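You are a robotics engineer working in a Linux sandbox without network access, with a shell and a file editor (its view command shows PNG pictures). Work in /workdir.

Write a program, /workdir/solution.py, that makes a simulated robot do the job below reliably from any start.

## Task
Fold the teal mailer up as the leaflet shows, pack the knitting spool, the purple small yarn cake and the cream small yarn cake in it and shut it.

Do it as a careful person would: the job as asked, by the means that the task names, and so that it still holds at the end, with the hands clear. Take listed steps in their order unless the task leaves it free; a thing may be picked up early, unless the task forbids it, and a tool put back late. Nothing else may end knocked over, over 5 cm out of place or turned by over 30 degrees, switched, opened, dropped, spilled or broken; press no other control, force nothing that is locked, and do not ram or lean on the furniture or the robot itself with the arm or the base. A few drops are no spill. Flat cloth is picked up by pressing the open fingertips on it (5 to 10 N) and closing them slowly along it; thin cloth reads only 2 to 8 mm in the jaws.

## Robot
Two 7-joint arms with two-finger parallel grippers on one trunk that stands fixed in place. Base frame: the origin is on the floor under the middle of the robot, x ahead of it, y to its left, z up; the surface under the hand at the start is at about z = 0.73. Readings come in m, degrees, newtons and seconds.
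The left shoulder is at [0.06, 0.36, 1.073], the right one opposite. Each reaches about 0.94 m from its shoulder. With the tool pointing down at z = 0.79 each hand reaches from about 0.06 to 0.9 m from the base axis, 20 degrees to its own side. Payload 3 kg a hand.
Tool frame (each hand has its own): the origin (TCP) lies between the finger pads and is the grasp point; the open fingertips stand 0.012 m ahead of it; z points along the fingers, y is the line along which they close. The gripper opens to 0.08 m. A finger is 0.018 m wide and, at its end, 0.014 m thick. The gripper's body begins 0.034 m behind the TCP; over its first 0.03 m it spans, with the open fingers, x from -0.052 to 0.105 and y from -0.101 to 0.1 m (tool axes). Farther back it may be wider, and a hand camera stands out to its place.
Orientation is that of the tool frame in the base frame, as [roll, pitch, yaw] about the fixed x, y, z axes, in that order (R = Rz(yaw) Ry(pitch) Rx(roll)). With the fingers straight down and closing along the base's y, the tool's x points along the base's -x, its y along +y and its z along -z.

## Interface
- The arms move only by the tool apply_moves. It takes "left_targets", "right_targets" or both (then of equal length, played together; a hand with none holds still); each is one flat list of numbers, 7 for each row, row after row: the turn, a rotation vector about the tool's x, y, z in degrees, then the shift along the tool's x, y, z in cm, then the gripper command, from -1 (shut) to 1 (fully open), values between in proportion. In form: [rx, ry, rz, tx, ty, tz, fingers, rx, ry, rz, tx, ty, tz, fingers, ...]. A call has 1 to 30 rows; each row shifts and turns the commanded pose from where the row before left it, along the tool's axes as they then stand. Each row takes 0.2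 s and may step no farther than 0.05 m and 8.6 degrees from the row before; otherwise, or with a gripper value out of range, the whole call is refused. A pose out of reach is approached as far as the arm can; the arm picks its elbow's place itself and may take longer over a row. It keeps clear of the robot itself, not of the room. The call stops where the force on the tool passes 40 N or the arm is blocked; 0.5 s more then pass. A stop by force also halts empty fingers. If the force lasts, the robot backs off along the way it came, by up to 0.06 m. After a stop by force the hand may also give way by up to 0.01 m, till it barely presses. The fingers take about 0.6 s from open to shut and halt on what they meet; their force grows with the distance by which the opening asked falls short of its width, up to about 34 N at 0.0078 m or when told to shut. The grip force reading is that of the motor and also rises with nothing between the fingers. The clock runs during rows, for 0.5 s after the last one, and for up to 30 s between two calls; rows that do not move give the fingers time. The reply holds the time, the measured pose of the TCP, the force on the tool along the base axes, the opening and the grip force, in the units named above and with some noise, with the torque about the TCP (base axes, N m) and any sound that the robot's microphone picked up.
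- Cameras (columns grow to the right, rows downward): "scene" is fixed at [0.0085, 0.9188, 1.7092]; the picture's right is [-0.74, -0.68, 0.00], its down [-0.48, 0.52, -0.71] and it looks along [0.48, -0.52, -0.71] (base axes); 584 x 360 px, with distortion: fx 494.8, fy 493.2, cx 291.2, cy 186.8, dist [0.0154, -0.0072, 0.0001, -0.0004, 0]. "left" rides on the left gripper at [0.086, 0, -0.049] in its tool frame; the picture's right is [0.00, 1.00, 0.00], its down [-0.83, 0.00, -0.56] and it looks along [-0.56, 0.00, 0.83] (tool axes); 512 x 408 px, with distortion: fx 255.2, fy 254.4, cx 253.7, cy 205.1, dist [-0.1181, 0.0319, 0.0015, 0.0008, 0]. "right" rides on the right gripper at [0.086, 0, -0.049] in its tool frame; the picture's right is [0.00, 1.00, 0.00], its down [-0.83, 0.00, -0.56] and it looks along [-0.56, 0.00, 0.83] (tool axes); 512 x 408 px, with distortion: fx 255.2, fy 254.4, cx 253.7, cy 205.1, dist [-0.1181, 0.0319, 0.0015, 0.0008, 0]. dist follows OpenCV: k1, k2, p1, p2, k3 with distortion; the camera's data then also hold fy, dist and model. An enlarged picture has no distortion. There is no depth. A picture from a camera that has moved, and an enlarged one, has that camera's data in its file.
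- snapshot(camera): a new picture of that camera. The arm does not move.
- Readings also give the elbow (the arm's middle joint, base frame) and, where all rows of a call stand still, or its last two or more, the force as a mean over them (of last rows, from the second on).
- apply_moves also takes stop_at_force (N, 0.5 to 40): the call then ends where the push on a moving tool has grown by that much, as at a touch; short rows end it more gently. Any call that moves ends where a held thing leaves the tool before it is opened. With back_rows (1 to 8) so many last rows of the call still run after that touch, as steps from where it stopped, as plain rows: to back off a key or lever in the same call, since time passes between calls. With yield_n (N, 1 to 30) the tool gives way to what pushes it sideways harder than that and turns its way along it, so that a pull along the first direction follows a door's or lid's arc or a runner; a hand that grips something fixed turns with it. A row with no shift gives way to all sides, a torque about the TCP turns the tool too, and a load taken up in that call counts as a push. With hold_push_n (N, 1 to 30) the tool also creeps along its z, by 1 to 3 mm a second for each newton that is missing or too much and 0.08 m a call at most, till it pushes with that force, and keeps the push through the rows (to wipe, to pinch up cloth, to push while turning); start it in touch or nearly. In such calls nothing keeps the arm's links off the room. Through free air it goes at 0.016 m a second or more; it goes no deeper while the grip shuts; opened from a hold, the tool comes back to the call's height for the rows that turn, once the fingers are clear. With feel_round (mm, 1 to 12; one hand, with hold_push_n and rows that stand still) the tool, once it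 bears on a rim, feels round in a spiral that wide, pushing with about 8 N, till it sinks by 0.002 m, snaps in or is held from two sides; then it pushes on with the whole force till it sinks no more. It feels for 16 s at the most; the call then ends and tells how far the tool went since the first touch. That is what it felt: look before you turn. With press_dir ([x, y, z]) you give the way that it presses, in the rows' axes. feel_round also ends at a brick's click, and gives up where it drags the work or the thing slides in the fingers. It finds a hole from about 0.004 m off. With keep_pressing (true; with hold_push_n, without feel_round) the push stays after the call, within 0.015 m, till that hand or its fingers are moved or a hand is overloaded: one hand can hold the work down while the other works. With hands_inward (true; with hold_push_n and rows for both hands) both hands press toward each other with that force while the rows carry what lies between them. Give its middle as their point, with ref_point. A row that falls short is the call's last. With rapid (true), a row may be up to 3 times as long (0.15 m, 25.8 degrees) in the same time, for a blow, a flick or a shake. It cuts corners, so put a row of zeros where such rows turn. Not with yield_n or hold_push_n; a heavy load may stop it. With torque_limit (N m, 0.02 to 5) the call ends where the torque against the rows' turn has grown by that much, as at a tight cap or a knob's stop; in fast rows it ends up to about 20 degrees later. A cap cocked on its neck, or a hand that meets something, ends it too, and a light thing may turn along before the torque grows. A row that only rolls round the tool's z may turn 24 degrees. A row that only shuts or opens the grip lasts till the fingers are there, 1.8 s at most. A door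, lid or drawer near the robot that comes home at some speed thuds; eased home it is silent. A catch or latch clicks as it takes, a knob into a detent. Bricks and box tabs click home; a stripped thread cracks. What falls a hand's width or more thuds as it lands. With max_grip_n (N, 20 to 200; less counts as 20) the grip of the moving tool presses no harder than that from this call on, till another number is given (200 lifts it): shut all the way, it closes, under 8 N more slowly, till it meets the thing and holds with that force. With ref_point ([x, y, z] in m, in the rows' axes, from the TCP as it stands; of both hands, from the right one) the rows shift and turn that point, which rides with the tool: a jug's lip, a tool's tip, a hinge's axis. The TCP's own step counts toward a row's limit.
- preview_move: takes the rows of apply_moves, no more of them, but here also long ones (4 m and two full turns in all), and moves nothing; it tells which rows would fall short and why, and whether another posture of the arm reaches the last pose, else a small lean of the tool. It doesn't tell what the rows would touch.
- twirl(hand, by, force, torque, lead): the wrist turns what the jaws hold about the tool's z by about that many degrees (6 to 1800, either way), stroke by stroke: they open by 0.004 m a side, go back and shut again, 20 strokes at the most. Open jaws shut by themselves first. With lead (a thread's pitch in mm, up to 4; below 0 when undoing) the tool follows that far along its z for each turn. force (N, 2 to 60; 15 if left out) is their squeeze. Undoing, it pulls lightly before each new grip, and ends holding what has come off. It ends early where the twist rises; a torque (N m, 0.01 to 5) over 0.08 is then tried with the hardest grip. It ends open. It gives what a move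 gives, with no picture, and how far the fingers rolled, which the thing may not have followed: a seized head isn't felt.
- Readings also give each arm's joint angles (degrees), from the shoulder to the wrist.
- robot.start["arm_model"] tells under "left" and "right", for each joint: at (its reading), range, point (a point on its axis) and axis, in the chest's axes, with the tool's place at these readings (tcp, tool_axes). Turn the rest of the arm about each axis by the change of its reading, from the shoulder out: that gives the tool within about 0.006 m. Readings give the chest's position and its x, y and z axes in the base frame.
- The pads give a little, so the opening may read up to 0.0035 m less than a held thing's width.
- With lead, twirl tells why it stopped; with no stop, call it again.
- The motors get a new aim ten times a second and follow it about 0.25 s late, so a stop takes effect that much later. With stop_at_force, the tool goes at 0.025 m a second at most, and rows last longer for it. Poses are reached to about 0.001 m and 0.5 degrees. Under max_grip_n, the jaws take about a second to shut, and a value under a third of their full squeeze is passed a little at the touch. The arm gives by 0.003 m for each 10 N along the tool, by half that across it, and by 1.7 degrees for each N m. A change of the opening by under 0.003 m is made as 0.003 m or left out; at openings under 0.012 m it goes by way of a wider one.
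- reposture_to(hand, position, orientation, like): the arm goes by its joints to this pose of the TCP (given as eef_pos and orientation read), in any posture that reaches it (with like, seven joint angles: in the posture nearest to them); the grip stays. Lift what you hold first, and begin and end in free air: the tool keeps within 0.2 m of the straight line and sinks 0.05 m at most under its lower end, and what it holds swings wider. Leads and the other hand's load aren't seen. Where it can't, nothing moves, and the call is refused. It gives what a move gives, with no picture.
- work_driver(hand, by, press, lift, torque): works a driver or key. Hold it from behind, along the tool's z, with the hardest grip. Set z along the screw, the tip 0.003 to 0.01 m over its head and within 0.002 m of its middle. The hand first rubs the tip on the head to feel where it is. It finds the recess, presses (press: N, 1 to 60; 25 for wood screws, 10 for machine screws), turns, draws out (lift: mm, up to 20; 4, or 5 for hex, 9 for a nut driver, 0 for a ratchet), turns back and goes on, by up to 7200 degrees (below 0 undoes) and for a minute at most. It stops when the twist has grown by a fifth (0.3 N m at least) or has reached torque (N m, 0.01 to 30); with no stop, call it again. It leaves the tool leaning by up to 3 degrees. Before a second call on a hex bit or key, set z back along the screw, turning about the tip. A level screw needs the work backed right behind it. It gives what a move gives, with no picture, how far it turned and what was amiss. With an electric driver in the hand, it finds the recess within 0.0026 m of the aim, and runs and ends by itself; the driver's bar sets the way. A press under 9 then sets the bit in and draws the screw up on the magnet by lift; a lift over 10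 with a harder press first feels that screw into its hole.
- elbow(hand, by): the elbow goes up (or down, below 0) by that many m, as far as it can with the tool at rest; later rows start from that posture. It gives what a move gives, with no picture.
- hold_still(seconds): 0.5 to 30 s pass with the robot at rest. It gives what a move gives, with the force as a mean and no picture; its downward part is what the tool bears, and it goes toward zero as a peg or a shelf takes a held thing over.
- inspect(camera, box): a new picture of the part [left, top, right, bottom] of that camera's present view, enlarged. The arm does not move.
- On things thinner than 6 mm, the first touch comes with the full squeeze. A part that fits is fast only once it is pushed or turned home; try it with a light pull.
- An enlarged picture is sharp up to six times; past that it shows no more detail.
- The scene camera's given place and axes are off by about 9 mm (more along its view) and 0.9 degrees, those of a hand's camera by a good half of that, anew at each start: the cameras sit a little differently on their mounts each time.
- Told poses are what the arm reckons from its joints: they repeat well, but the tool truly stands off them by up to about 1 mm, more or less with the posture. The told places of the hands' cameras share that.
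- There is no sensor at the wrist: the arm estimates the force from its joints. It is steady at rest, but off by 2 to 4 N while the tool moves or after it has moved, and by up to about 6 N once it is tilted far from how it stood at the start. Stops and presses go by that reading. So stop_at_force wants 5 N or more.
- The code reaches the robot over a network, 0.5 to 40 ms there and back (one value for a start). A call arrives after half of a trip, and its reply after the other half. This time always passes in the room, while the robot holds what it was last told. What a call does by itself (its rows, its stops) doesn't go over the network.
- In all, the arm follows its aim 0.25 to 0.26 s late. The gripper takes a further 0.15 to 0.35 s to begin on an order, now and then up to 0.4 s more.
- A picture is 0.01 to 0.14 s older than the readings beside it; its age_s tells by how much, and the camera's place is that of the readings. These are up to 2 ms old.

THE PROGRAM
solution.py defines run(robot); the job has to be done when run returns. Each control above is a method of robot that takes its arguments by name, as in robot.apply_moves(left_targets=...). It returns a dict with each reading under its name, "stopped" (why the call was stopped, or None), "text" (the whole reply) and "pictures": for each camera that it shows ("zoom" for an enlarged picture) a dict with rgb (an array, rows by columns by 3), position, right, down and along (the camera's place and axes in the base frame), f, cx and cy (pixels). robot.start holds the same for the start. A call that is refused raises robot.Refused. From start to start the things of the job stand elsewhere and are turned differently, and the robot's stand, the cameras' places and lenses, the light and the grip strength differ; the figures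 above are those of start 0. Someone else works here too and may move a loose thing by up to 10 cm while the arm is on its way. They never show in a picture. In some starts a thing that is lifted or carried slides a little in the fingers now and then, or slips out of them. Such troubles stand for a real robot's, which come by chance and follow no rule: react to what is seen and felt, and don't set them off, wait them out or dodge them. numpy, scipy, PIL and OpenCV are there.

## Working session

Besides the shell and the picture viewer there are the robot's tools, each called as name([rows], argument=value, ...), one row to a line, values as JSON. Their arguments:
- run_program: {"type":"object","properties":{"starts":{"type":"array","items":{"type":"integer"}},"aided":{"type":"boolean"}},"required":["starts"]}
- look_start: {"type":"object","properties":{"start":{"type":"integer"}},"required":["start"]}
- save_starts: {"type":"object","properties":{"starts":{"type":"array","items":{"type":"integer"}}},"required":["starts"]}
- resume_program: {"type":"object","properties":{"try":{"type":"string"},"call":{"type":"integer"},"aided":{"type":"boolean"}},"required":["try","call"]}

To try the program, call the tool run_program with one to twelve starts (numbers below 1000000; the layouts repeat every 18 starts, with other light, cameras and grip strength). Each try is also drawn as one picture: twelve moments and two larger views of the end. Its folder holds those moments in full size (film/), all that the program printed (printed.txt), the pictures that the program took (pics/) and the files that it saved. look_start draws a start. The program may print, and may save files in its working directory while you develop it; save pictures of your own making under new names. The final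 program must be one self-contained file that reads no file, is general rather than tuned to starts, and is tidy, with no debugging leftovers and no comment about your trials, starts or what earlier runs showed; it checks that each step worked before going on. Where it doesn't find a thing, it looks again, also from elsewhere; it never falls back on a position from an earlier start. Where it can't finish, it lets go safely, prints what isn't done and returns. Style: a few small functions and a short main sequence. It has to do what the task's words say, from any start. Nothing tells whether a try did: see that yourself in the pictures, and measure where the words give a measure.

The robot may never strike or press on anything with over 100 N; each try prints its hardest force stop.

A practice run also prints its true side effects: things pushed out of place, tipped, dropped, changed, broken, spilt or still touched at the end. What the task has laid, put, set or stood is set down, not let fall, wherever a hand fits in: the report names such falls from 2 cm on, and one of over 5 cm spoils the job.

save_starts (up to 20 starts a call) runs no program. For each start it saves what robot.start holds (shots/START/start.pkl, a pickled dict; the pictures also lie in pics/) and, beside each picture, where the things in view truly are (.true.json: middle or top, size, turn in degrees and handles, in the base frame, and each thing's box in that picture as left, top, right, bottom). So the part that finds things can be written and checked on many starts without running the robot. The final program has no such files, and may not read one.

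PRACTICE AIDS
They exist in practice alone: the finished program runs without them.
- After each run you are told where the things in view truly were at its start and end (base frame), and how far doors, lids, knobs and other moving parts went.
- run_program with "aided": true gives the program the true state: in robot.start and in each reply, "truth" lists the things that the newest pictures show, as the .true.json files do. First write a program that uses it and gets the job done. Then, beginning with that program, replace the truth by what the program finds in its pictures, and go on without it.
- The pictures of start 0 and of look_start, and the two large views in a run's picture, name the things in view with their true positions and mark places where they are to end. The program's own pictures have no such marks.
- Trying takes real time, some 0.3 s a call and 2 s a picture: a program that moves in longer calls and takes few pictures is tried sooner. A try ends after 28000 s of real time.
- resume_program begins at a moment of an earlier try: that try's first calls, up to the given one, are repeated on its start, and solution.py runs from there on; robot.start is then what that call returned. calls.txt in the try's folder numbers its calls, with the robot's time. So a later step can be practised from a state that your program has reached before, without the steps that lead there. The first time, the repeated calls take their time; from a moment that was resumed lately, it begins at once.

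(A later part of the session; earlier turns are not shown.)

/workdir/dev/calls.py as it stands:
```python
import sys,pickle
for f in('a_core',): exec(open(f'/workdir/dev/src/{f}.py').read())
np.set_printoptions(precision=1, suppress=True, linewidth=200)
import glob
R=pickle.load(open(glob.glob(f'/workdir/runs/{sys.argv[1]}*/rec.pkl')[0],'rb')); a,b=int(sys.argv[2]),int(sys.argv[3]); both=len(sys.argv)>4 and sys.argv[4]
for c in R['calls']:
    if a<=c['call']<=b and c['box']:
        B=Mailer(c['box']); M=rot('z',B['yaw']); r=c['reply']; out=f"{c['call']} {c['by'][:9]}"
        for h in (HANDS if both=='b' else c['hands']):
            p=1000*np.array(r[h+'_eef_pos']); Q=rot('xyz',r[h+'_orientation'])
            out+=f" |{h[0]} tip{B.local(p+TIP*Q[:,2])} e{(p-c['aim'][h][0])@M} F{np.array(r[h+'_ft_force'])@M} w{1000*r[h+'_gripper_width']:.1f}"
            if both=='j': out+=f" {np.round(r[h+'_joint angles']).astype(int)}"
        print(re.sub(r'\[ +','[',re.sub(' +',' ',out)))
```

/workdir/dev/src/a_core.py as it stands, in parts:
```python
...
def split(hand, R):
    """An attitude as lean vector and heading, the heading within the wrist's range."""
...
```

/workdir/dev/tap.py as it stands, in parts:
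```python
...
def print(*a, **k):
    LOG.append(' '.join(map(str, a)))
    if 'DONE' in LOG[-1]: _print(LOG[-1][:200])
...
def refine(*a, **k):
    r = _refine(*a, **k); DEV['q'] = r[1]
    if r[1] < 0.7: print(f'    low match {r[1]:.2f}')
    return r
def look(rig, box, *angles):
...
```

```bash
cd /workdir; cat > dev/log.py <<'E'
"""log.py run_glob [from step] [to step]: compact log"""
import sys,glob,re
for f in sorted(glob.glob(f'/workdir/runs/{sys.argv[1]}*/log.txt')):
    t=open(f).read(); print('=====',f.split('/')[-2])
    if len(sys.argv)>2 and sys.argv[2]:
        if sys.argv[2] not in t: continue
        t=t[t.index(sys.argv[2]):]
    if len(sys.argv)>3 and sys.argv[3] in t: t=t[:t.index(sys.argv[3])]
    t=re.sub(r'; the commanded.*|\(the readings.*|; the comm.*','',t); t=t.replace('the held thing left the tool','LEFT').replace('stopped in row','row').replace('the force on the tool passed its limit at','F').replace(' out of reach, approached as far as the arm can','')
    t=re.sub(r' +',' ',t); t=t.replace('[ ','[').replace('\n low match',' lm').replace('\n !',' !').replace('\n ~',' ~').replace('\n packed?',' P').replace('\n holding',' H').replace('\n mounts',' M')
    t=re.sub(r' [RL]r=\d+/\d+','',t)
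    print(t.strip())
E
python dev/log.py 058_start25; python dev/log.py 058_start19
```

```text
===== 058_start25
survey edge 431 c11 t11 q0.97 at 578,201,40.3 err [-0.7 0. ] -0.3  M [2.9 -3.8 4. -0.4 0.1 -0.6] [-4.4 0. -1.2 -0.6 0.4 -0.3]
the front wall lm 0.11
 look c26 t33 q0.99 at 578,214,18.1 err [0.2 0.3] 0.1 front=-1/0
 look c40 t51 q0.99 at 569,215,5.1 err [0.3 0.6] -0.0 front=-1/0
 look c54 t68 q0.99 at 565,206,-7.7 err [-0.8 0.7] -0.2 front=-1/0
 look c68 t84 q0.98 at 559,201,-17.2 err [-0.1 0.1] -0.3 front=-1/0
 look c82 t101 q0.97 at 555,197,-24.2 err [-0.8 0.4] 0.1 front=-1/0
 look c96 t117 q0.96 at 553,192,-30.2 err [-0.1 -0. ] -0.3 front=-1/0
 back off: the mailer does not slide into place
 look c101 t120 q0.98 at 553,192,-30.1 err [0.1 -0.4] -0.2 front=-1/0 Rfe=-2/0 Lfe=0/nan
 look c115 t133 q0.98 at 552,189,-33.7 err [-0.1 0.3] -0.2 front=-1/0
 look c129 t147 q0.98 at 550,187,-37.2 err [-0.2 -0.2] -0.3 front=-1/0
 look c143 t161 q0.97 at 548,186,-38.9 err [-0.3 0.6] 0.1 front=-1/0
 look c157 t175 q0.98 at 547,184,-40.5 err [-0.8 -0. ] 0.0 front=-1/0
 look c171 t188 q0.99 at 547,183,-42.0 err [-0.5 0.1] 0.2 front=-1/0
 look c185 t203 q0.99 at 545,183,-43.8 err [-1.2 -0.2] -0.0 front=-1/0
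 back off: the mailer does not slide into place
 look c190 t206 q0.98 at 545,183,-43.8 err [-1. -0.2] -0.0 front=-1/0 Rfe=-1/0 Lfe=-1/nan
 look c204 t219 q0.98 at 544,182,-44.9 err [-0.8 0.1] -0.3 front=-1/0
 look c218 t233 q0.99 at 544,181,-45.8 err [-0.1 0. ] 0.1 front=-1/0
 look c232 t248 q0.99 at 543,180,-47.5 err [-0. -0.3] -0.1 front=-1/0 ! 241 row 2 (left hand): F 40 N 
 back off: row 2 (left hand): F 40 N 
 look c251 t274 q0.98 at 545,182,-46.9 err [-0.8 -0.7] 0.1 front=0/1 Rfe=-1/0 Lfe=-2/nan ! 259 row 6 (left hand): F 40 N 
 back off: row 6 (left hand): F 40 N 
 look c269 t299 q0.98 at 548,185,-46.5 err [-0.7 0.5] -0.3 front=-0/0 Rfe=-1/0 Lfe=-1/nan
NOT DONE: the front wall (row 6 (left hand): F 40 N 
 back off: row 6 (left hand): F 40 N
===== 058_start19
survey edge 432 c11 t11 q0.99 at 572,75,-29.8 err [0.3 -0.4] 0.1  M [4.1 7.1 -3.1 -0.2 -0.1 -0.1] [-4.1 4.4 14.5 -0.4 -0.6 -0.4]
the front wall
 look c25 t27 q0.99 at 548,152,-43.9 err [-0.2 0.3] -0.1 front=0/0
 look c39 t43 q0.97 at 544,173,-47.5 err [-0.6 0.4] 0.3 front=0/0
 look c61 t86 q0.95 at 545,172,-46.9 err [0.4 0.6] 0.1 front=84/84 Rfe=-10/-8 Lfe=-7/nan
the lid's crease
 look c83 t122 q0.96 at 546,173,-46.5 err [-0.4 0.6] 0.1 lid=14/14
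raising the lid
 look c106 t158 q0.94 at 546,173,-46.5 err [0.1 0.1] 0.1 back=39/39 lid=29/28
the back wall
 look c128 t199 q0.93 at 530,158,-46.4 err [0.1 0.3] 0.2 front=80/80 back=81/83 lid=-6/-8 Rbe=-4/-8 Lbe=-6/-8
the left ears
 look c144 t221 q0.84 at 582,260,-89.8 err [-0.6 -0.2] 0.2 front=85/nan lid=-15/-8
 look c164 t259 q0.96 at 582,259,-89.8 err [-0. 0.3] 0.2 Lfe=90/84 Lbe=80/82
the right ears
 look c184 t298 q0.97 at 582,260,-89.6 err [-0.2 0.3] 0.4 Rfe=106/84 Rbe=85/80
the right wall ~ 211 heard: click, click
 look c223 t356 q0.93 at 584,261,-89.4 err [-1.2 1.6] 0.1 Ro=88/90 Ri=90/90
the left wall ~ 251 heard: click, click
 look c263 t418 q0.84 at 585,262,-89.4 err [-0.1 1.2] 0.0 Lo=89/90 Li=90/98
packing the knitting spool
 look c279 t439 q0.84 at 583,170,-77.7 err [0.2 0.8] 0.2 front=91/nan
 seek [546.8 -188.3] err [1.8 1.7] 1 z 0.751 tilt 0 H 33.2 33.7
 look c301 t473 q0.85 at 583,169,-77.7 err [-0. 0.9] 0.2 lid=-8/-8 (56, -1, 20, 90, 0) P None [50.2 1.3]
packing the purple yarn cake
 seek [624 -215] err [0. 0.] None z 0.753 tilt 0 H 41.2 3.7
 look c323 t507 q0.83 at 583,170,-77.8 err [-0.5 1. ] 0.1 lid=-8/-8 (-47, 24, 22, 'c', 0) (56, -1, 20, 90, 0) P [-45.1 22.4] [-47.2 21.8]
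packing the cream yarn cake
 seek [709 -216] err [-3. -11.] None z 0.753 tilt 0 ! 330 row 7 (right hand): the force on the tool changed by as much as was asked
 back off: row 7 (right hand): the force on the tool changed by as much as was asked; the 
 look c337 t524 q0.83 at 583,170,-77.8 err [-0.4 1.1] 0.1 lid=-8/-8 (-47, 24, 22, 'c', 0) (56, -1, 20, 90, 0) P None None
 seek [712 -204] err [1. 2.] None z 0.753 tilt 0 H 41.2 4.4
 look c365 t564 q0.83 at 583,170,-77.8 err [-0.7 0.9] 0.1 lid=-8/-8 (58, 0, 20, 91, 0) (-5, -18, 22, 'c', 0) (-47, 24, 22, 'c', 0) P [-4. -20.4] [-8.2 -16.4]
the lid's wings
 look c380 t594 q0.83 at 580,178,-77.4 err [-1.1 0.5] 0.5 lid=-9/-10 Rw=83/84 Lw=91/91 (58, -3, 20, 89, 0) (-3, -21, 22, 'c', 0) (-47, 20, 22, 'c', 0)
shutting the lid
 look c404 t640 q0.83 at 624,189,-76.0 err [0.4 -2.7] 0.1 lid=57/55 tuck=-3/-2 Li=90/98 (-48, 26, 22, 'c', 0) (16, 9, 22, 'c', 0) (63, 4, 20, 92, 0) ! 409 row 7 (left hand): F 72 N 
 back off: row 7 (left hand): F 72 N 
 look c416 t659 q0.84 at 706,210,-75.9 err [0.3 -0.5] 0.2 lid=54/52 tuck=0/2 Li=90/98 (-46, -28, 22, 'c', 0) (15, -28, 22, 'c', 0) (64, -10, 20, 89, 0) lm 0.46 lm 0.20
 look c445 t712 q0.85 at 827,235,-76.7 err [1.1 1.7] 0.5 lid=57/55 tuck=1/2 Li=90/98 (15, -28, 22, 'c', 0) (-50, -29, 22, 'c', 0) (66, -9, 20, 90, 0) ~ 446 right hand: row 4 (row 4: the arm is stretched; short by 0.035 m and 5.0 degrees)
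 back off: right hand: row 4 (row 4: the arm is stretc ~ 447 right hand: row 1 (row 1: the arm is stretched; short by 0.019 m and 2.0 degrees)
NOT DONE: shutting the lid (right hand: row 1 (row 1: the arm is stretched; short by 0.019 m and 2.0 degrees))
 back off: right hand: row 1 (row 1: the arm is stretc
```

```bash
cd /workdir && python dev/log.py 058_start20;  python dev/log.py 058_start28
```

```text
===== 058_start20
survey edge 531 c11 t12 q0.98 at 661,242,-67.6 err [0.5 -0.4] -0.1  M [-2.9 -3. -0.2 -0.6 0.6 0.2] [5.4 6.7 3.8 -0.7 -0.2 0.3]
the front wall
 look c26 t28 q0.98 at 619,200,-55.5 err [-0.2 -0.1] -0.3 front=-1/-0
 look c41 t42 q0.98 at 605,185,-51.1 err [-0. 0.3] 0.0 front=-1/0
 look c55 t57 q0.98 at 599,180,-50.0 err [-0.2 -0.1] -0.1 front=-2/0
 look c78 t100 q0.94 at 599,180,-49.4 err [-0. -0.7] 0.0 front=84/84 Rfe=-7/-7 Lfe=-6/nan
the lid's crease
 look c100 t135 q0.94 at 602,180,-48.9 err [-0.4 -0. ] -0.3 lid=14/14
raising the lid
 look c124 t172 q0.84 at 601,181,-48.9 err [-0.2 -0.6] -0.2 back=40/39 lid=28/28
the back wall
 look c147 t211 q0.89 at 584,163,-49.3 err [0.8 0.1] -0.6 front=81/80 back=80/83 lid=-3/-7 Rbe=-3/-5 Lbe=-4/-5
the left ears
 look c163 t233 q0.81 at 603,259,-90.1 err [0.5 0.8] -0.1 front=84/nan
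 look c183 t272 q0.89 at 604,257,-90.3 err [1.2 0.8] -0.3 Lfe=84/84 Lbe=81/81
the right ears
 look c203 t310 q0.87 at 604,258,-90.4 err [0.7 -0. ] -0.4 Rfe=92/84 Rbe=88/81
the right wall ~ 229 heard: click, click
 look c241 t368 q0.88 at 604,259,-90.6 err [0.8 -0. ] -0.0 Ro=89/90 Ri=90/90
the left wall ! 264 row 2 (left hand): F 42 N 
 back off: row 2 (left hand): F 42 N 
 look c275 t420 q0.85 at 605,259,-91.0 err [0.9 0.5] -0.4 Lo=93/90 Li=64/100 ~ 281 heard: click, click ! 301 row 2 (left hand): F 41 N 
 back off: row 2 (left hand): F 41 N  ~ 307 right hand: row 2 (row 2: the arm would meet the other arm; short by 0.017 m and 0.0 degrees)
 look c312 t477 q0.86 at 607,259,-91.4 err [1.3 0.4] -0.3 Lbe=81/90 Lo=90/90 Li=64/88 ! 374 row 2 (left hand): F 43 N 
 back off: row 2 (left hand): F 43 N  ~ 380 right hand: row 2 (row 2: the arm would meet the other arm; short by 0.008 m and 0.0 degrees)
 look c385 t586 q0.81 at 610,259,-92.0 err [0.7 0.8] -0.9 Lo=90/90 Li=64/88
 look c469 t714 q0.83 at 611,259,-92.8 err [1.4 0.9] -0.5 Lo=92/90 Li=90/88
packing the knitting spool
 look c485 t732 q0.77 at 602,169,-78.0 err [0.8 0.2] -0.1 front=91/nan
 seek [802.8 -105.9] err [-1.2 1.1] -3 z 0.751 tilt 0 H 33.3 32.9
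 look c507 t768 q0.77 at 602,168,-77.8 err [0.2 -0.8] 0.1 lid=-6/-7 (56, -1, 20, 90, 0) P [56.7 -1.8] [50.3 2.5]
packing the purple yarn cake
 seek [718 -108] err [-3. -2.] None z 0.753 tilt 0 H 40.6 0.1
 back off: the purple yarn cake is not between the fingers
 look c523 t791 q0.83 at 602,167,-77.9 err [0.4 -0.8] 0.0 lid=-7/-7 (56, -1, 20, 90, 0) P None None
 seek [806 -87] err [1. 0.] None z 0.753 tilt 0 H 41.2 4.6
 look c545 t824 q0.74 at 602,168,-77.8 err [1.2 -0.9] 0.1 lid=-7/-7 (-46, 20, 22, 'c', 0) (57, -1, 20, 90, 0) P [-46.7 19.6] [-51.4 21.7]
packing the cream yarn cake
 seek [636 -138] err [-3. 2.] None z 0.753 tilt 0 H 40.9 4.4 ! 556 row 13 (right hand): the force on the tool changed by as much as was asked
 look c565 t852 q0.77 at 603,168,-77.8 err [1.1 -0.7] 0.1 lid=-7/-7 (58, -1, 20, 91, 0) (-6, -16, 22, 'c', 0) (-46, 21, 22, 'c', 0) P [-5.5 -18. ] [-12.6 -17.5]
the lid's wings
 look c580 t883 q0.77 at 556,219,-110.4 err [1.1 -0.8] 0.0 lid=-6/-7 Rw=45/47 Lw=39/100 (0, -17, 22, 'c', 0) (58, -8, 20, 91, 0) (-49, 15, 22, 'c', 0)
 look c591 t904 q0.79 at 550,291,-139.4 err [-0.5 1.1] -0.7 lid=-6/-7 Rw=47/47 Lw=88/103 (0, -24, 22, 'c', 0) (-48, 10, 22, 'c', 0) (63, -2, 20, 93, 0) ~ 592 right hand: row 8 (row 8: joint 6 at its end (1 is at the shoulder); short by 0.013 m and 5.0 degrees)
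 back off: right hand: row 8 (row 8: joint 6 at its en
 look c599 t914 q0.73 at 549,291,-139.4 err [-0.2 0.4] -0.8 lid=-7/-7 Rw=49/47 Lw=104/103 (0, -24, 22, 'c', 0) (-48, 10, 22, 'c', 0) (63, -2, 20, 93, 0) ~ 600 right hand: row 8 (row 8: joint 6 at its end (1 is at the shoulder); short by 0.011 m and 5.0 degrees)
 back off: right hand: row 8 (row 8: joint 6 at its en
 look c607 t923 q0.81 at 550,291,-139.4 err [-0.2 0.8] -0.8 lid=-7/-7 Rw=50/47 Lw=82/103 (0, -24, 22, 'c', 0) (-48, 10, 22, 'c', 0) (63, -2, 20, 93, 0)
NOT DONE: the lid's wings (right hand: row 8 (row 8: joint 6 at its end (1 is at the shoulder); short by 0.011 m and 5.0 degrees))
 back off: right hand: row 8 (row 8: joint 6 at its en
===== 058_start28
survey edge 381 c11 t13 q0.99 at 542,79,-123.0 err [-0.2 -0.6] -0.3  M [0.1 1.3 -6.1 -0.2 -0.3 -0.2] [-1.4 -5.6 5.5 0. -0.3 0.4]
the front wall lm 0.09
 look c25 t30 q1.00 at 491,141,-97.3 err [0.1 -1. ] -0.4 front=0/-0
 look c39 t47 q1.00 at 478,156,-86.4 err [-0.4 -0.5] -0.4 front=1/nan
 look c53 t62 q1.00 at 477,167,-79.4 err [-0.2 -0.4] -0.4 front=0/0
 look c67 t77 q1.00 at 475,172,-73.8 err [-0. -0.5] -0.1 front=0/0
 look c81 t92 q1.00 at 476,175,-69.5 err [-0.2 -1.2] 0.1 front=0/0
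 look c96 t107 q1.00 at 477,176,-66.1 err [-1.1 0.1] -0.4 front=-0/0
 back off: the mailer does not slide into place
 look c101 t110 q1.00 at 477,176,-66.1 err [-1. 0.] -0.4 front=1/0 Rfe=-1/0 Lfe=-1/nan
 look c116 t124 q1.00 at 477,177,-64.3 err [-0.8 -0.2] -0.3 front=0/0
 look c130 t138 q1.00 at 478,177,-62.7 err [-0.4 -0.6] -0.0 front=0/0
 look c144 t154 q0.99 at 481,177,-60.1 err [-0.4 -0.2] -0.0 front=0/0
 look c158 t170 q1.00 at 484,178,-57.1 err [-0.9 -0.4] -0.3 front=0/0
 look c172 t183 q1.00 at 487,178,-54.5 err [-0.9 -0.3] -0.1 front=-0/0
 look c186 t196 q1.00 at 489,178,-52.8 err [-1.1 -0.6] -0.2 front=-0/0
 back off: the mailer does not slide into place
 look c191 t199 q1.00 at 489,178,-52.8 err [-1.1 -0.6] -0.1 front=-0/0 Rfe=-1/0 Lfe=-0/nan
 look c213 t243 q1.00 at 489,177,-52.5 err [-0.4 0.2] -0.2 front=85/84 Rfe=-9/-8 Lfe=-7/-8
the lid's crease
 look c234 t278 q1.00 at 490,178,-52.2 err [-0.5 -0.3] -0.3 lid=13/14
raising the lid
 look c256 t314 q0.97 at 490,179,-51.9 err [-1.1 0.1] -0.0 back=37/37 lid=31/30
the back wall
 look c277 t354 q0.95 at 473,165,-52.1 err [-1.1 0.7] -0.2 front=79/79 back=83/84 lid=-7/-7 Rbe=-6/-8 Lbe=-8/-8
the left ears
 look c293 t375 q0.88 at 532,259,-90.2 err [-0.2 0.1] -0.2 front=85/nan lid=-14/-7
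 look c313 t414 q0.99 at 533,258,-90.4 err [-0.2 -0.4] -0.4 Lfe=87/84 Lbe=88/81
the right ears
 look c333 t452 q0.98 at 533,260,-90.4 err [-0.6 -0.4] -0.4 Rfe=90/83 Rbe=86/82 Lbe=88/81
the right wall ~ 359 heard: click, click
 look c371 t512 q1.00 at 533,260,-90.3 err [-0.6 -0.1] -0.3 Ro=88/90 Ri=90/91 Lbe=88/81
the left wall ~ 404 heard: click, click
 look c417 t581 q0.88 at 534,259,-90.7 err [-0.4 0.1] -0.1 Lo=88/90 Li=90/95
packing the knitting spool
 look c433 t601 q0.82 at 533,170,-78.6 err [-0.7 0.7] -0.1 front=90/nan
 seek [619.4 -275.8] err [1.4 0.2] 0 z 0.751 tilt 0 H 33.3 29.6
 look c455 t641 q0.79 at 533,169,-78.4 err [-1. 1.] 0.1 lid=-7/-7 (57, 3, 20, 88, 0) P None [50.2 3.3]
packing the purple yarn cake
 seek [535 -269] err [-1. 0.] None z 0.753 tilt 0 H 41.3 3.8
 look c477 t676 q0.81 at 533,169,-78.5 err [-1. 1.1] -0.1 lid=-7/-7 (-46, 24, 22, 'c', 0) (57, 3, 20, 88, 0) P [-46. 22.6] [-51.1 22.6]
packing the cream yarn cake
 seek [451 -297] err [-1. 0.] None z 0.753 tilt 0 H 41.3 4.1
 look c497 t706 q0.79 at 533,169,-78.3 err [-0.9 0.9] 0.1 lid=-7/-7 (-7, -15, 22, 'c', 0) (-46, 24, 22, 'c', 0) (58, 3, 20, 89, 0) P [-5.5 -18. ] [-6.1 -15.8]
the lid's wings
 look c512 t738 q0.91 at 515,102,-49.0 err [-0.6 -1.5] 0.0 lid=-6/-6 Rw=194/100 Lw=45/47 (53, -5, 20, 90, 0) (-17, -22, 22, 'c', 0) (-54, 17, 22, 'c', 0)
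 look c523 t761 q0.81 at 551,60,-54.7 err [-0.6 1. ] 0.0 lid=-5/-6 Rw=101/100 Lw=49/47 (53, -5, 20, 90, 0) (-17, -22, 22, 'c', 0) (-54, 16, 22, 'c', 0)
 look c534 t783 q0.87 at 583,14,-61.3 err [-0.2 0.9] 0.1 lid=-4/-5 Rw=102/100 Lw=49/47 (-16, -22, 22, 'c', 0) (-54, 16, 22, 'c', 0) (54, -5, 20, 89, 0)
 look c545 t805 q0.83 at 604,-27,-66.8 err [0.4 -0.2] -0.3 lid=-5/-6 Rw=101/100 Lw=43/43 (-16, -22, 22, 'c', 0) (-55, 15, 22, 'c', 0) (55, -6, 20, 89, 0)
NOT DONE: the lid's wings (it did not stay as it should)
 back off: it did not stay as it should
```

```bash
cd /workdir && python dev/calls.py 058_start25 233 262 b | cut -c1-200; echo; python dev/calls.py 058_start28 192 207 b | cut -c1-200;  python dev/calls.py 058_start25 15 22 | cut -c1-200
```

```text
233 hold_down |l tip[-29.3 28.4 20.4] e[0.7 -0.4 -0.7] F[-1.8 1.7 0.6] w79.9 |r tip[86.5 -78.7 246.9] e[-0.3 -0.1 -0.1] F[-1.1 0.1 0. ] w79.9
234 hold_down |l tip[-29.6 29.2 13.8] e[0.3 0.3 0.7] F[-1.9 0.1 -0.2] w79.9 |r tip[86.6 -78.8 246.9] e[-0.2 -0.2 -0.1] F[-0.2 0.6 0.3] w79.9
235 hold_down |l tip[-29.6 29.4 8.6] e[0.4 0.5 4.5] F[-4.2 -1.3 12.1] w79.9 |r tip[86.4 -79. 247. ] e[-0.4 -0.4 0. ] F[-0.2 0.6 0.2] w79.9
236 press |l tip[-29.6 29.4 8.5] e[0.4 0.5 6.6] F[-5.8 -2.2 18.1] w79.9 |r tip[86.3 -79.1 247.1] e[-0.5 -0.5 0.1] F[-0.2 0.6 0.2] w79.9
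237 hold_down |l tip[-29.6 29.3 8.6] e[0.4 3.6 6.7] F[-3.8 3.2 16.5] w79.9 |r tip[86.4 -79. 247. ] e[-0.4 -0.4 0. ] F[-0.3 0.6 0.3] w79.9
238 prise |l tip[-29.6 29.3 8.6] e[0.4 3.6 6.7] F[-3.3 3. 15.8] w79.9 |r tip[37.8 -173.6 6.9] e[-0.2 -0.6 -0.4] F[0. -0.4 0.3] w79.9
239 prise |l tip[-29.6 29.3 8.6] e[0.4 3.6 6.7] F[-3.7 3. 16.3] w79.9 |r tip[38.1 -168.3 -0.1] e[0. -0.3 0.9] F[-0.2 -1. 1.9] w79.9
240 prise |l tip[-29.6 29.3 8.6] e[0.4 3.6 6.7] F[-3.4 3.5 15.4] w79.9 |r tip[38.2 -164.3 -0.1] e[0.1 -4.8 0.9] F[0.4 -14.8 7.3] w78.2
241 prise |l tip[-29.4 30.3 8.8] e[0. 0. 0.] F[-2.6 1.2 5.3] w79.9 |r tip[37.9 -163.9 -0.1] e[0. 0. 0.] F[-0.8 -0.6 -1.4] w79.9
242 back_off |l tip[-29.4 30.3 8.7] e[0. 0. -0.1] F[-1.4 0.9 3.1] w79.9 |r tip[38.3 -164. -0.1] e[0.4 -0.1 0. ] F[-1.3 -0.7 -1.1] w79.9
243 back_off |l tip[-29.4 30.1 8.7] e[-0.1 -0.2 -0.1] F[-1.2 0.9 1.5] w79.9 |r tip[38.1 -164.4 59.3] e[0.3 -0.4 -0.6] F[1.7 -0.2 -2.1] w79.9
244 let_go |l tip[-29.4 29.7 12.2] e[-0. -0.6 -0.1] F[-1.4 0.8 -2.2] w79.9 |r tip[38. -164. 59.6] e[0.2 -0.1 -0.3] F[2. -0.8 -2.4] w79.9
245 let_go |l tip[-29.7 29.9 21.6] e[-0.3 -0.4 -0.7] F[-2.1 0.2 -1.2] w79.9 |r tip[38. -164. 59.6] e[0.2 -0.1 -0.3] F[2.1 -0.5 -2.4] w79.9
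246 let_go |l tip[-29.4 29.2 111.4] e[-0.1 -1.1 -0.8] F[-1.6 0.4 -1.3] w79.9 |r tip[38.2 -164.1 59.5] e[0.4 -0.1 -0.4] F[1.9 0.2 -1.6] w79.9
247 look |l tip[-117.7 110.1 246.3] e[0.3 -0.1 -0.7] F[-2.1 0.2 -0.1] w79.9 |r tip[85.6 -76. 247.5] e[0.5 0. 0.5] F[-1.1 -0.3 -0.1] w79.9
252 hold_down |l tip[-29.7 28.2 21.2] e[0.3 -0.7 0.1] F[-1.4 0.7 0.2] w79.9 |r tip[85.2 -80.3 247.2] e[0.5 -0.3 0.2] F[0.6 -0.3 -0.3] w79.9
253 hold_down |l tip[-29.8 28.6 13. ] e[0.2 -0.3 -0.1] F[-2.2 1.1 -1.2] w79.9 |r tip[85.1 -80.2 247.1] e[0.5 -0.2 0.1] F[-0.1 -0.6 -0.5] w79.9
254 hold_down |l tip[-30.1 28.8 8.7] e[-0.1 -0. 4.6] F[-3.9 -0.9 11.3] w79.9 |r tip[84.9 -80.4 247.3] e[0.3 -0.4 0.3] F[0.7 0.2 0.9] w79.9
255 press |l tip[-30.1 28.8 8.6] e[-0.1 -0. 6.6] F[-5.6 -2.2 18.1] w79.9 |r tip[84.9 -80.5 247.4] e[0.3 -0.5 0.4] F[0.8 0.2 0.9] w79.9
256 hold_down |l tip[-30. 28.8 8.7] e[-0. 3.1 6.7] F[-3.7 3.2 16.5] w79.9 |r tip[84.9 -80.4 247.3] e[0.3 -0.3 0.3] F[0.7 0.2 0.9] w79.9
257 prise |l tip[-30.1 28.7 8.7] e[-0.1 3. 6.7] F[-3.2 2.9 16.9] w79.9 |r tip[37.6 -173.4 7.5] e[-0.4 -0.4 0.2] F[-0.6 -0.4 0. ] w79.9
258 prise |l tip[-30. 28.8 8.7] e[-0. 3.1 6.7] F[-3.5 3.4 16.2] w79.9 |r tip[38.1 -168.6 -0.1] e[0.1 -0.6 0.9] F[0.7 -2.5 2.5] w79.6
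259 prise |l tip[-30. 29.9 8.8] e[0. 0. 0.] F[-2.3 2. 0.1] w79.9 |r tip[37.8 -162.7 0. ] e[0. 0. 0.] F[1.1 -0.2 0.4] w79.9
260 back_off |l tip[-29.9 29.8 8.8] e[0.1 -0.1 0. ] F[-2.6 2.2 0.4] w79.9 |r tip[37.7 -162.9 0. ] e[-0.1 -0.2 0. ] F[0.9 0.1 0.5] w79.9
261 back_off |l tip[-29.9 29.8 8.9] e[0.1 -0.1 0.1] F[-2.1 2.3 0.6] w79.9 |r tip[38.1 -163.9 59.8] e[0.3 -1.2 -0.2] F[0.2 -0.8 -1.8] w79.9
262 let_go |l tip[-29.9 29.8 11.5] e[0.1 -0.1 -0.8] F[-1.3 1.1 -1.8] w79.9 |r tip[38.3 -163.2 59.8] e[0.5 -0.4 -0.2] F[0.4 0. -1.4] w79.9

192 hold_down |l tip[-30. 28.1 20.7] e[0. -0.8 -0.4] F[2.1 -0.4 3.2] w80.0 |r tip[95.4 -68.1 246.7] e[0.3 -0.5 -0.3] F[0.4 0.8 -1. ] w80.0
193 hold_down |l tip[-30.3 28.5 12.9] e[-0.3 -0.4 -0.2] F[3.2 0.8 4.6] w80.0 |r tip[95.3 -67.9 246.7] e[0.2 -0.3 -0.3] F[-0.2 0.7 -1.2] w80.0
194 hold_down |l tip[-30.1 28.5 8.3] e[-0.1 -0.4 4.2] F[-0.2 -3.2 16.6] w79.7 |r tip[95.3 -68.1 247.2] e[0.2 -0.5 0.2] F[-0.2 0.7 -1.2] w80.0
195 press |l tip[-30. 28.5 8.2] e[0. -0.3 6.3] F[-1.2 -4.4 22.2] w79.7 |r tip[95.3 -68.1 247.2] e[0.1 -0.6 0.2] F[-0.2 0.8 -1.1] w80.0
196 hold_down |l tip[-30.1 28.5 8.2] e[-0.1 2.8 6.3] F[-1. 1.4 23.4] w79.7 |r tip[95.3 -68.2 247.1] e[0.2 -0.6 0.1] F[0.2 0.4 -1.5] w80.0
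197 prise |l tip[-30. 28.4 8.2] e[0. 2.8 6.3] F[-0.4 1.4 23. ] w79.7 |r tip[38.3 -173.5 7. ] e[0.3 -0.5 -0.3] F[-0.9 0.2 -0.5] w80.0
198 prise |l tip[-30. 28.4 8.2] e[0. 2.8 6.3] F[-0.5 1.2 23.3] w79.7 |r tip[37.9 -167.6 -0.5] e[-0.1 0.3 0.5] F[-0.5 1. 1.7] w80.0
199 prise |l tip[-30. 28.4 8.2] e[0. 2.8 6.3] F[-0. 1.8 22.3] w79.7 |r tip[38. -163.9 -0.4] e[-0. -4.5 0.6] F[2. -14.3 8. ] w77.8
200 prise |l tip[-29.5 29.8 8.1] e[0.4 4.1 6.3] F[0.1 4.2 22.1] w80.0 |r tip[38.9 -130.1 49. ] e[0.9 -1.8 2.1] F[2.6 -9.5 10.2] w78.7
201 prise |l tip[-29.5 29.8 8.2] e[0.4 4.1 6.3] F[0. 3.5 22.7] w80.0 |r tip[37.4 -179.9 28.9] e[-0.6 -0.5 -0.7] F[-0.1 -0.2 -1. ] w80.0
202 front_wal |l tip[-29.5 29.8 8.2] e[0.4 4.1 6.3] F[-0. 3.3 23.7] w80.0 |r tip[38. -171.5 22. ] e[-0. 0. -1.3] F[0.5 0.3 -0.4] w80.0
203 front_wal |l tip[-29.5 29.8 8.2] e[0.4 4.1 6.3] F[0.5 3.9 22.1] w80.0 |r tip[37. -72. 28.4] e[-1. -1.9 3.2] F[1.5 -9.6 8. ] w78.4
205 front_wal |l tip[-29.5 29.5 8.2] e[0.4 3.8 6.3] F[-0.3 3.7 21.8] w80.0 |r tip[38.8 -191.1 149.2] e[0.8 -0.7 -2.1] F[-0.3 0.7 -1.7] w80.0
206 let_go |l tip[-30.2 28. 8.5] e[-0.2 2.3 3.1] F[2.5 3.8 10.2] w80.0 |r tip[38. -190.8 150.3] e[0. -0.4 -1. ] F[0.1 0.2 -1.7] w80.0
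207 let_go |l tip[-29.9 25. 15.1] e[0.1 -0.7 -0.3] F[3.3 0.1 1.3] w80.0 |r tip[38.2 -190.8 150.2] e[0.1 -0.4 -1.1] F[-0.1 0.4 -1.7] w80.0
15 hold_down |l tip[-50. 15.1 3. ] e[-0.1 0.1 4. ] F[-0.5 4.6 9.1] w79.9
16 press |l tip[-50. 15.1 2.9] e[-0.1 0.1 4.8] F[-1.5 4.9 11.9] w79.9
17 hold_down |l tip[-50. 15.1 2.9] e[-0.1 0.1 4.8] F[-1.3 4.8 11.7] w79.9
18 slide |l tip[-27.8 56.3 2.9] e[0.1 -0.6 4.8] F[0.2 0.2 10.4] w79.9
19 let_go |l tip[-50.9 15.1 3. ] e[-0.9 0.1 1.4] F[-1.9 0.4 5.2] w79.9
20 let_go |l tip[-50.5 15.1 12.4] e[-0.5 0.1 0.8] F[-1.7 1.3 -1.3] w79.9
21 let_go |l tip[-51. 15.6 102.2] e[-1. 0.6 0.6] F[-1.5 2.9 -1.8] w79.9
22 look |l tip[-120.6 104.7 246.9] e[0.5 -0.3 -0.1] F[-1.9 1.5 -0.1] w79.9 |r tip[90.6 -73.1 246.8] e[0.6 -0.9 -0.2] F[1.2 -0.7 -1.1] w79.9
```

```bash
cd /workdir && python dev/calls.py 058_start28 498 507 b | cut -c1-200; echo; python dev/calls.py 058_start20 566 575 b | cut -c1-200; echo; python dev/calls.py 058_start19 366 399 b | cut -c1-200; ls runs/058_start28/film runs/058_start19/film
```

```text
498 crease |l tip[-192.7 65.9 127.4] e[-0.8 -0.7 -0.3] F[-0.7 1.6 3.1] w40.0 |r tip[191.9 66.7 127.2] e[0. 0.2 -0.5] F[-0.2 -2. 0. ] w40.0
499 crease |l tip[-102.1 66.2 127.6] e[-0.2 -0.4 -0.1] F[-1.3 0.8 2. ] w40.0 |r tip[101.9 66.4 127.4] e[-0. -0.1 -0.3] F[0.8 -1.7 0.3] w40.0
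500 crease |l tip[-102.2 66.1 127.7] e[-0.3 -0.5 0. ] F[-1.2 0.7 2.1] w2.9 |r tip[101.8 66.3 127.4] e[-0.2 -0.3 -0.3] F[0. -1.7 0.6] w2.9
501 crease |l tip[-97.8 52.9 130. ] e[-1. -0.3 0.6] F[-0. 2.5 3.4] w2.9 |r tip[96.5 52.8 129.5] e[-0.2 -0.4 0.1] F[-0.6 -1.6 2.8] w2.9
502 crease |l tip[-143.1 43.3 130.9] e[-0.6 -0.1 0.1] F[-2.2 2.8 2.5] w40.0 |r tip[142.3 43.4 130.8] e[-0.3 -0.1 0.1] F[0.4 -1.9 0.2] w39.7
503 crease |l tip[-140.1 78.9 120.4] e[-0.7 -0. 0.8] F[-0. 2.3 2.3] w40.0 |r tip[139.7 78.8 119.7] e[0.4 -0.2 0. ] F[0. -2.3 1.7] w39.7
504 crease |l tip[-69.4 54.1 123. ] e[-0.7 -0.1 0.1] F[-4.4 1.6 2.3] w40.0 |r tip[69. 54.5 122.6] e[0.3 0.3 -0.3] F[1.2 -2.7 -1.1] w40.3
505 crease |l tip[-55.5 57.9 122.5] e[-0.6 -0.2 0.1] F[-0.9 1.8 3.1] w17.9 |r tip[55.8 58. 122.3] e[1. -0. -0.2] F[0.4 -1.2 2.7] w19.8
507 wings |l tip[-156.4 40.4 125. ] e[-1.5 0.7 0.2] F[1. 0.8 1.8] w55.0 |r tip[155.8 40. 124.5] e[0.9 0.2 -0.3] F[-0.4 -2.3 0.3] w55.0

566 crease |l tip[-192.3 66.1 127.6] e[-0.4 -0.3 -0.1] F[0.8 2.5 1.3] w39.4 |r tip[192. 66.8 128.3] e[0.1 0.4 0.6] F[-3.1 -0.8 -1.9] w40.0
567 crease |l tip[-101.4 66.2 127.5] e[0.5 -0.2 -0.2] F[0.7 3.1 0.4] w39.4 |r tip[101.5 65.9 128.1] e[-0.4 -0.6 0.4] F[-2.3 -2.2 -1.7] w40.0
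568 crease |l tip[-101.3 66.2 127.7] e[0.6 -0.2 0. ] F[1.3 3.2 0.9] w2.9 |r tip[101.7 66.7 128.4] e[-0.2 0.3 0.7] F[-5. -2.4 1.7] w2.9
569 crease |l tip[-97.1 53. 129. ] e[-0.4 -0.1 -0.4] F[1.4 3.5 0.5] w2.9 |r tip[97.1 53.2 129.8] e[0.3 0. 0.4] F[-2.9 -1.5 3. ] w2.9
570 crease |l tip[-142.7 42.9 131. ] e[-0.1 -0.5 0.3] F[1.2 3.4 0.8] w39.7 |r tip[142.7 43.4 131. ] e[0.1 -0. 0.2] F[-3.3 -1.2 -0.7] w39.7
571 crease |l tip[-139.5 78.7 119.6] e[-0.2 -0.1 -0. ] F[2.1 1.8 1.1] w39.7 |r tip[139.5 78.6 120.1] e[0.1 -0.2 0.6] F[-3.2 -2.1 -0.4] w39.7
572 crease |l tip[-69.8 54.1 123.5] e[-1.1 -0. 0.6] F[-1.8 2.2 2. ] w40.3 |r tip[69.8 54.2 122.8] e[1.1 0.1 -0.1] F[-0.8 -1.7 -2.6] w39.7
573 crease |l tip[-55.5 57.5 122.8] e[-0.6 -0.4 0.3] F[-0.4 0.6 3.3] w20.9 |r tip[55.7 58.1 122. ] e[0.8 0.1 -0.4] F[-3.6 -1.6 -2.5] w17.7
575 wings |l tip[-155.8 39.9 124.9] e[-0.9 0.3 0.1] F[2.4 3.1 0.6] w54.8 |r tip[155.4 39.8 124.4] e[0.6 0.2 -0.4] F[-4.5 -0.8 -1.1] w54.8

366 crease |l tip[-192.3 68.8 128.3] e[-0.4 0.4 0.8] F[-3. -2.4 -0.6] w40.0 |r tip[192.4 67.7 127.6] e[0.5 -0.6 0.2] F[-0. 0.7 0. ] w40.0
367 crease |l tip[-102.1 68. 127.2] e[-0.2 -0.3 -0.2] F[-3.5 -1.4 -0.7] w40.0 |r tip[102.9 68.1 127.6] e[1. -0.1 0.2] F[1.7 0.6 -0.4] w40.0
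368 crease |l tip[-101.8 67.6 127.1] e[0.1 -0.7 -0.3] F[-3.5 -1.7 -0.8] w2.8 |r tip[102.8 68.1 127.6] e[0.9 -0.2 0.2] F[1.5 0.3 -0.4] w2.8
369 crease |l tip[-97.6 54.9 129.9] e[-0.9 -0.2 0.3] F[-2.2 1.2 0.3] w2.8 |r tip[97.4 54.7 130.1] e[0.7 -0.3 0.5] F[-0.2 1.2 -1.8] w2.8
370 crease |l tip[-142.9 45. 131.4] e[-0.3 -0.3 0.3] F[-1.6 -0.7 -0.6] w39.7 |r tip[143.1 44.9 131.1] e[0.5 -0.4 0. ] F[-1.5 0.4 -2.3] w39.7
371 crease |l tip[-139.5 80.7 119.2] e[-0.1 0.2 0.2] F[-1.6 -2.6 -0.6] w39.7 |r tip[139.6 80.7 119.5] e[0.2 0.2 0.5] F[0.3 0. -0.6] w39.7
372 crease |l tip[-68.9 55.5 123.6] e[-0.2 -0.3 0.7] F[-6.5 -2.1 0. ] w40.0 |r tip[69.9 55.3 123.7] e[1.3 -0.6 0.8] F[3.7 0.5 0.1] w40.0
373 crease |l tip[-55.4 60.1 122.2] e[-0.6 0.3 -0.1] F[-4.6 -2.8 -1.1] w18.0 |r tip[56. 59.5 122.2] e[1.1 -0.1 -0.1] F[1.8 -0.9 -0.3] w16.1
375 wings |l tip[-155.7 41.9 125.1] e[-0.9 0.5 -0.1] F[-2. -0.6 -1.4] w55.2 |r tip[155.7 40.8 125.7] e[0.9 -0.5 0.5] F[-2.5 0.6 -1.3] w54.6
376 look |l tip[-140.2 40.3 247.3] e[-0.4 -0. 0.3] F[-2. -1.2 -1.8] w80.0 |r tip[130.5 -17.4 247.1] e[1. 0.5 0.1] F[1.1 -0.3 -0.3] w80.0
381 shut |l tip[-130.7 42.1 246.6] e[0.2 0.3 -0.4] F[-0.5 -0.7 -2.1] w80.0 |r tip[202. -48.4 278.7] e[0.9 0.1 0.2] F[-1. 0.1 0.4] w80.0
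382 crease |l tip[-0.4 93.6 273.1] e[-0.4 -0.1 0.2] F[-2.8 0.4 0.2] w40.3 |r tip[201.1 -48.7 279.1] e[0.1 -0.2 0.6] F[0.2 -0.6 -1.1] w80.0
383 crease |l tip[-0. 78.7 184.2] e[-0.1 0. 0. ] F[-0.9 -0.4 1.4] w40.3 |r tip[201.2 -48.9 279. ] e[0.1 -0.4 0.5] F[-0.2 0.3 -1.3] w80.0
384 crease |l tip[0.1 78.8 184.2] e[0.1 0.1 0. ] F[-0.9 -0.5 1.3] w2.8 |r tip[201.2 -48.8 279. ] e[0.1 -0.3 0.5] F[-0.2 0.4 -1.3] w80.0
385 crease |l tip[0. 64.7 179.6] e[-0. 0.4 0.7] F[-0.7 0.1 1.4] w2.8 |r tip[201.1 -48.9 278.8] e[0. -0.4 0.3] F[-1. 0. -1.2] w80.0
386 crease |l tip[0.6 63. 228.4] e[0.6 0.5 0.3] F[1.2 0.5 -0.3] w39.7 |r tip[201.1 -48.6 278.9] e[0.1 -0.1 0.4] F[-0.1 0.1 -1.2] w80.0
387 crease |l tip[0.2 99.1 219.2] e[0.2 0.3 -0.2] F[-1.2 -0.8 -1.4] w45.0 |r tip[201.2 -48.6 278.9] e[0.2 -0.1 0.4] F[0.6 0.9 -1.1] w80.0
388 crease |l tip[0.3 60. 149.2] e[0.3 0.8 2.7] F[-2.2 -1.2 7. ] w44.6 |r tip[201.1 -49. 279.1] e[0.1 -0.5 0.6] F[0.2 1.1 -1.3] w80.0
389 crease |l tip[0.3 63.1 129.5] e[0.2 0.7 1.4] F[-0.2 0.1 4.8] w20.1 |r tip[201.3 -48.9 279. ] e[0.2 -0.3 0.5] F[0.2 0.9 -0.7] w80.0
390 shut |l tip[0.3 63.4 129.6] e[0.3 0.9 1.5] F[-0.9 -0.5 4.4] w19.8 |r tip[201.2 -48.8 279. ] e[0.1 -0.3 0.5] F[0.2 0.9 -0.8] w80.0
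391 shut |l tip[1.2 -2.3 99.2] e[1.1 -0.4 1.6] F[1.5 1.3 3.5] w3.7 |r tip[201.2 -48.8 278.9] e[0.1 -0.3 0.4] F[0. 0.2 0.3] w80.0
392 shut |l tip[0.4 -17.8 93.9] e[0.4 0.6 0.1] F[0.4 -0.7 0.7] w52.4 |r tip[201. -48.7 279.1] e[-0. -0.1 0.6] F[-0.2 0.7 0.7] w80.0
393 shut |l tip[-0.6 -25.6 72.5] e[-0.5 0.1 -0.1] F[0.3 1.6 2.7] w53.0 |r tip[201.2 -48.8 278.9] e[0.1 -0.3 0.4] F[-0.4 0.6 0.6] w80.0
394 shut |l tip[0.2 -31.4 58.9] e[0.2 0.5 1.3] F[-0.6 -0.1 4.4] w63.2 |r tip[201.2 -48.8 279. ] e[0.1 -0.3 0.5] F[-0.3 0.6 0.6] w80.0
395 shut |l tip[0.4 -30.8 58.3] e[0.3 1. 4.7] F[-1.4 -1.7 12.4] w62.9 |r tip[201.1 -49. 279.1] e[0.1 -0.5 0.6] F[-0.2 0.6 0.6] w80.0
397 shut |l tip[-0.1 -35.8 63. ] e[-0.1 -0.2 -0.7] F[-0. 2.2 0. ] w69.8 |r tip[201.2 -48.8 278.9] e[0.1 -0.3 0.4] F[-0.5 0. 0.1] w80.0
398 shut |l tip[0.6 -26.3 94.2] e[0.6 0.3 -0.4] F[-0.5 0.9 -0.3] w79.7 |r tip[201.2 -48.8 278.9] e[0.1 -0.3 0.4] F[-0.6 0. 0. ] w80.0
399 shut |l tip[-0.2 -26.4 164.4] e[-0.2 0.1 -0.2] F[0.2 -0.7 -1.1] w79.7 |r tip[201.2 -48.5 278.8] e[0.1 0. 0.3] F[-0.1 -0.1 0.7] w80.0
runs/058_start19/film:
00_0s.png
01_37s.png
02_61s.png
03_99s.png
04_126s.png
05_175s.png
06_223s.png
07_314s.png
08_389s.png
09_535s.png
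10_627s.png
11_716s.png

runs/058_start28/film:
00_0s.png
01_41s.png
02_74s.png
03_97s.png
04_133s.png
05_187s.png
06_259s.png
07_366s.png
08_505s.png
09_591s.png
10_695s.png
11_805s.png
```

```bash
cd /workdir && python dev/calls.py 058_start20 258 266 | cut -c1-200; echo; python dev/calls.py 058_start19 246 256 | cut -c1-200; echo; python dev/calls.py 058_start28 392 410 | cut -c1-200; echo;  python dev/calls.py 058_start28 353 362 | cut -c1-200
```

```text
258 latch |l tip[-85.8 0.8 23.6] e[2. 0.7 5.6] F[2.6 -4.9 17.3] w19.1
259 latch |l tip[-86.4 0.8 23.6] e[2.9 0.7 13.6] F[4.3 -8.2 32.5] w18.8
260 latch |l tip[-86.4 0.9 23.6] e[2.9 0.8 13.6] F[4.3 -8.7 33.9] w18.6
261 press |l tip[-86.5 0.9 23.6] e[2.8 0.8 12.8] F[4.5 -7.9 31.3] w18.6
262 latch |l tip[-86.6 1. 23.6] e[2.6 0.9 12.8] F[4.8 -9.7 33.2] w17.1
263 latch |l tip[-87.9 1.6 24.4] e[1.1 1.5 13.6] F[-2.7 0.7 1.3] w12.8
264 press |l tip[-89.8 2.7 23.1] e[0. 0. 0.] F[-3.8 0.2 2.4] w9.3
265 back_off |l tip[-88.2 2.5 23. ] e[1.6 -0.2 -0.1] F[-1.8 0.2 0.5] w33.3
266 back_off |l tip[-88.7 2. 82.8] e[1.7 -0.2 -0.3] F[-1. 0.4 -1.6] w33.3

246 latch |l tip[-86.8 0.8 24.6] e[2.3 0.8 12.2] F[-1.7 -0.4 3.7] w16.7
247 press |l tip[-86.6 1.6 22.7] e[2.7 1.5 14.3] F[1.9 -6.2 34.7] w17.4
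248 press |l tip[-86.7 1.6 22.6] e[2.6 1.5 13.1] F[1.9 -5. 31.6] w17.4
249 latch |l tip[-86.7 1.7 22.5] e[1.2 1.6 4.5] F[0.1 1.3 12.3] w17.7
250 latch |l tip[-89.9 1.4 22.2] e[-1.9 1.3 4.2] F[-4.2 1.5 10.7] w9.3
251 latch |l tip[-89.6 0. 12.2] e[-0.1 -0.1 2.2] F[-1.5 -1.6 7.1] w13.3
252 latch |l tip[-89.6 -0.3 12.3] e[-0.1 -0.4 2.3] F[-1.9 -0.1 1.7] w24.2
253 latch |l tip[-90.5 -0.1 19.8] e[-0.5 -0.1 -0.2] F[-0.1 0.3 0.2] w24.2
254 latch |l tip[-90.5 -0.5 99.8] e[-0.5 -0.5 -0.2] F[-1.4 0. -1.2] w24.2
255 let_go |r tip[55.6 -56.3 34.7] e[-0.4 0.2 0.2] F[0.2 0.1 0.2] w2.8
256 let_go |r tip[55.6 -56.3 34.7] e[-0.4 0.2 0.2] F[0.3 -0.1 -0.1] w40.0

392 press |l tip[-85.9 0.3 23.2] e[3.4 0.2 10.4] F[5.6 -5.6 32.2] w18.6
393 latch |l tip[-85.9 0.4 23.1] e[3.4 0.3 10.3] F[5.5 -5.4 32.2] w18.6
394 latch |l tip[-87.1 0.8 23.6] e[2.1 0.7 10.8] F[0.1 2.3 2.4] w12.8
395 press |l tip[-89.2 -0.1 13.8] e[0.2 -0.2 5. ] F[0.6 0.4 15.2] w12.5
396 press |l tip[-89.1 0. 13.8] e[0.3 -0.1 9. ] F[-0.7 -2.2 26.1] w12.5
397 press |l tip[-89.1 0. 13.7] e[0.3 -0.1 10.3] F[-0.9 -3.1 29. ] w12.5
398 latch |l tip[-88.5 0.2 17.7] e[-0.5 0.2 -0.3] F[0.7 1.2 0.2] w15.7
399 latch |l tip[-88.9 0.1 17.7] e[-0.9 0.1 -0.3] F[-1.5 0.6 1.1] w9.3
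400 latch |l tip[-89.5 -0.2 13.6] e[0. -0.3 3.6] F[-1.5 -1.7 13.3] w13.4
401 latch |l tip[-89.5 -0.2 13.6] e[0. -0.3 3.6] F[-1.7 -1.6 13.4] w13.4
402 press |l tip[-89.4 -0.1 13.6] e[0.1 -0.2 7.6] F[-2.9 -5.1 24.7] w13.1
403 press |l tip[-89.3 -0.1 13.6] e[0.2 -0.2 8.9] F[-3.5 -5.8 27.5] w13.1
404 latch |l tip[-89.2 0.1 12.9] e[0.3 0. 8.2] F[-3.4 -4.2 25.1] w9.3
405 press |l tip[-89.2 0.1 12.9] e[0.3 0. 9.3] F[-2. -2.7 27.5] w9.3
406 latch |l tip[-89.4 -0.2 12.9] e[0.1 -0.3 9.3] F[-1. 0.9 2.2] w24.3
407 latch |l tip[-90.6 -0.5 19.2] e[-0.6 -0.6 -0.8] F[0.1 2.8 0.8] w24.3
408 latch |l tip[-91.2 -0.4 99.9] e[-1.2 -0.5 -0.1] F[0.7 1.8 0.6] w24.3
409 let_go |r tip[55.9 -56.2 35. ] e[-0.1 0.3 0.5] F[0.1 -1. 0.2] w2.9
410 let_go |r tip[55.9 -56.2 35. ] e[-0.1 0.3 0.5] F[0.7 -1.1 0.5] w40.0

353 press |r tip[88.9 1. 13.5] e[-0.5 0.9 7.5] F[2.5 -3. 12.3] w13.1
354 press |r tip[88.5 1.1 13.4] e[-0.8 1. 11.4] F[5.4 -6.7 20.5] w13.1
355 press |r tip[88.3 1.2 13.4] e[-1.1 1.1 14. ] F[8.4 -8.6 26.4] w13.1
356 press |r tip[88.2 1.2 13.4] e[-1.1 1.1 15. ] F[9.6 -9.4 28.7] w13.1
357 latch |r tip[88.5 1.2 13.4] e[-0.9 1.1 15. ] F[8.2 -7.3 28.6] w10.2
358 latch |r tip[89.3 1.9 13.7] e[-0.1 1.8 15.3] F[0.3 -0.1 -1. ] w13.1
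359 press |r tip[87.3 2. 12.1] e[-2. 1.8 17.7] F[6.3 -6.6 31.1] w13.1
360 latch |r tip[87.6 2.9 12.3] e[-1.7 2.7 17.9] F[0.3 0.2 -0.2] w24.3
361 latch |r tip[90.4 0.5 20.5] e[0.5 0.5 0.5] F[-0.4 0.8 -0.9] w24.3
362 latch |r tip[89.8 -0.3 99.8] e[-0.1 -0.2 -0.2] F[-1.3 -0.6 -1.1] w24.3
```

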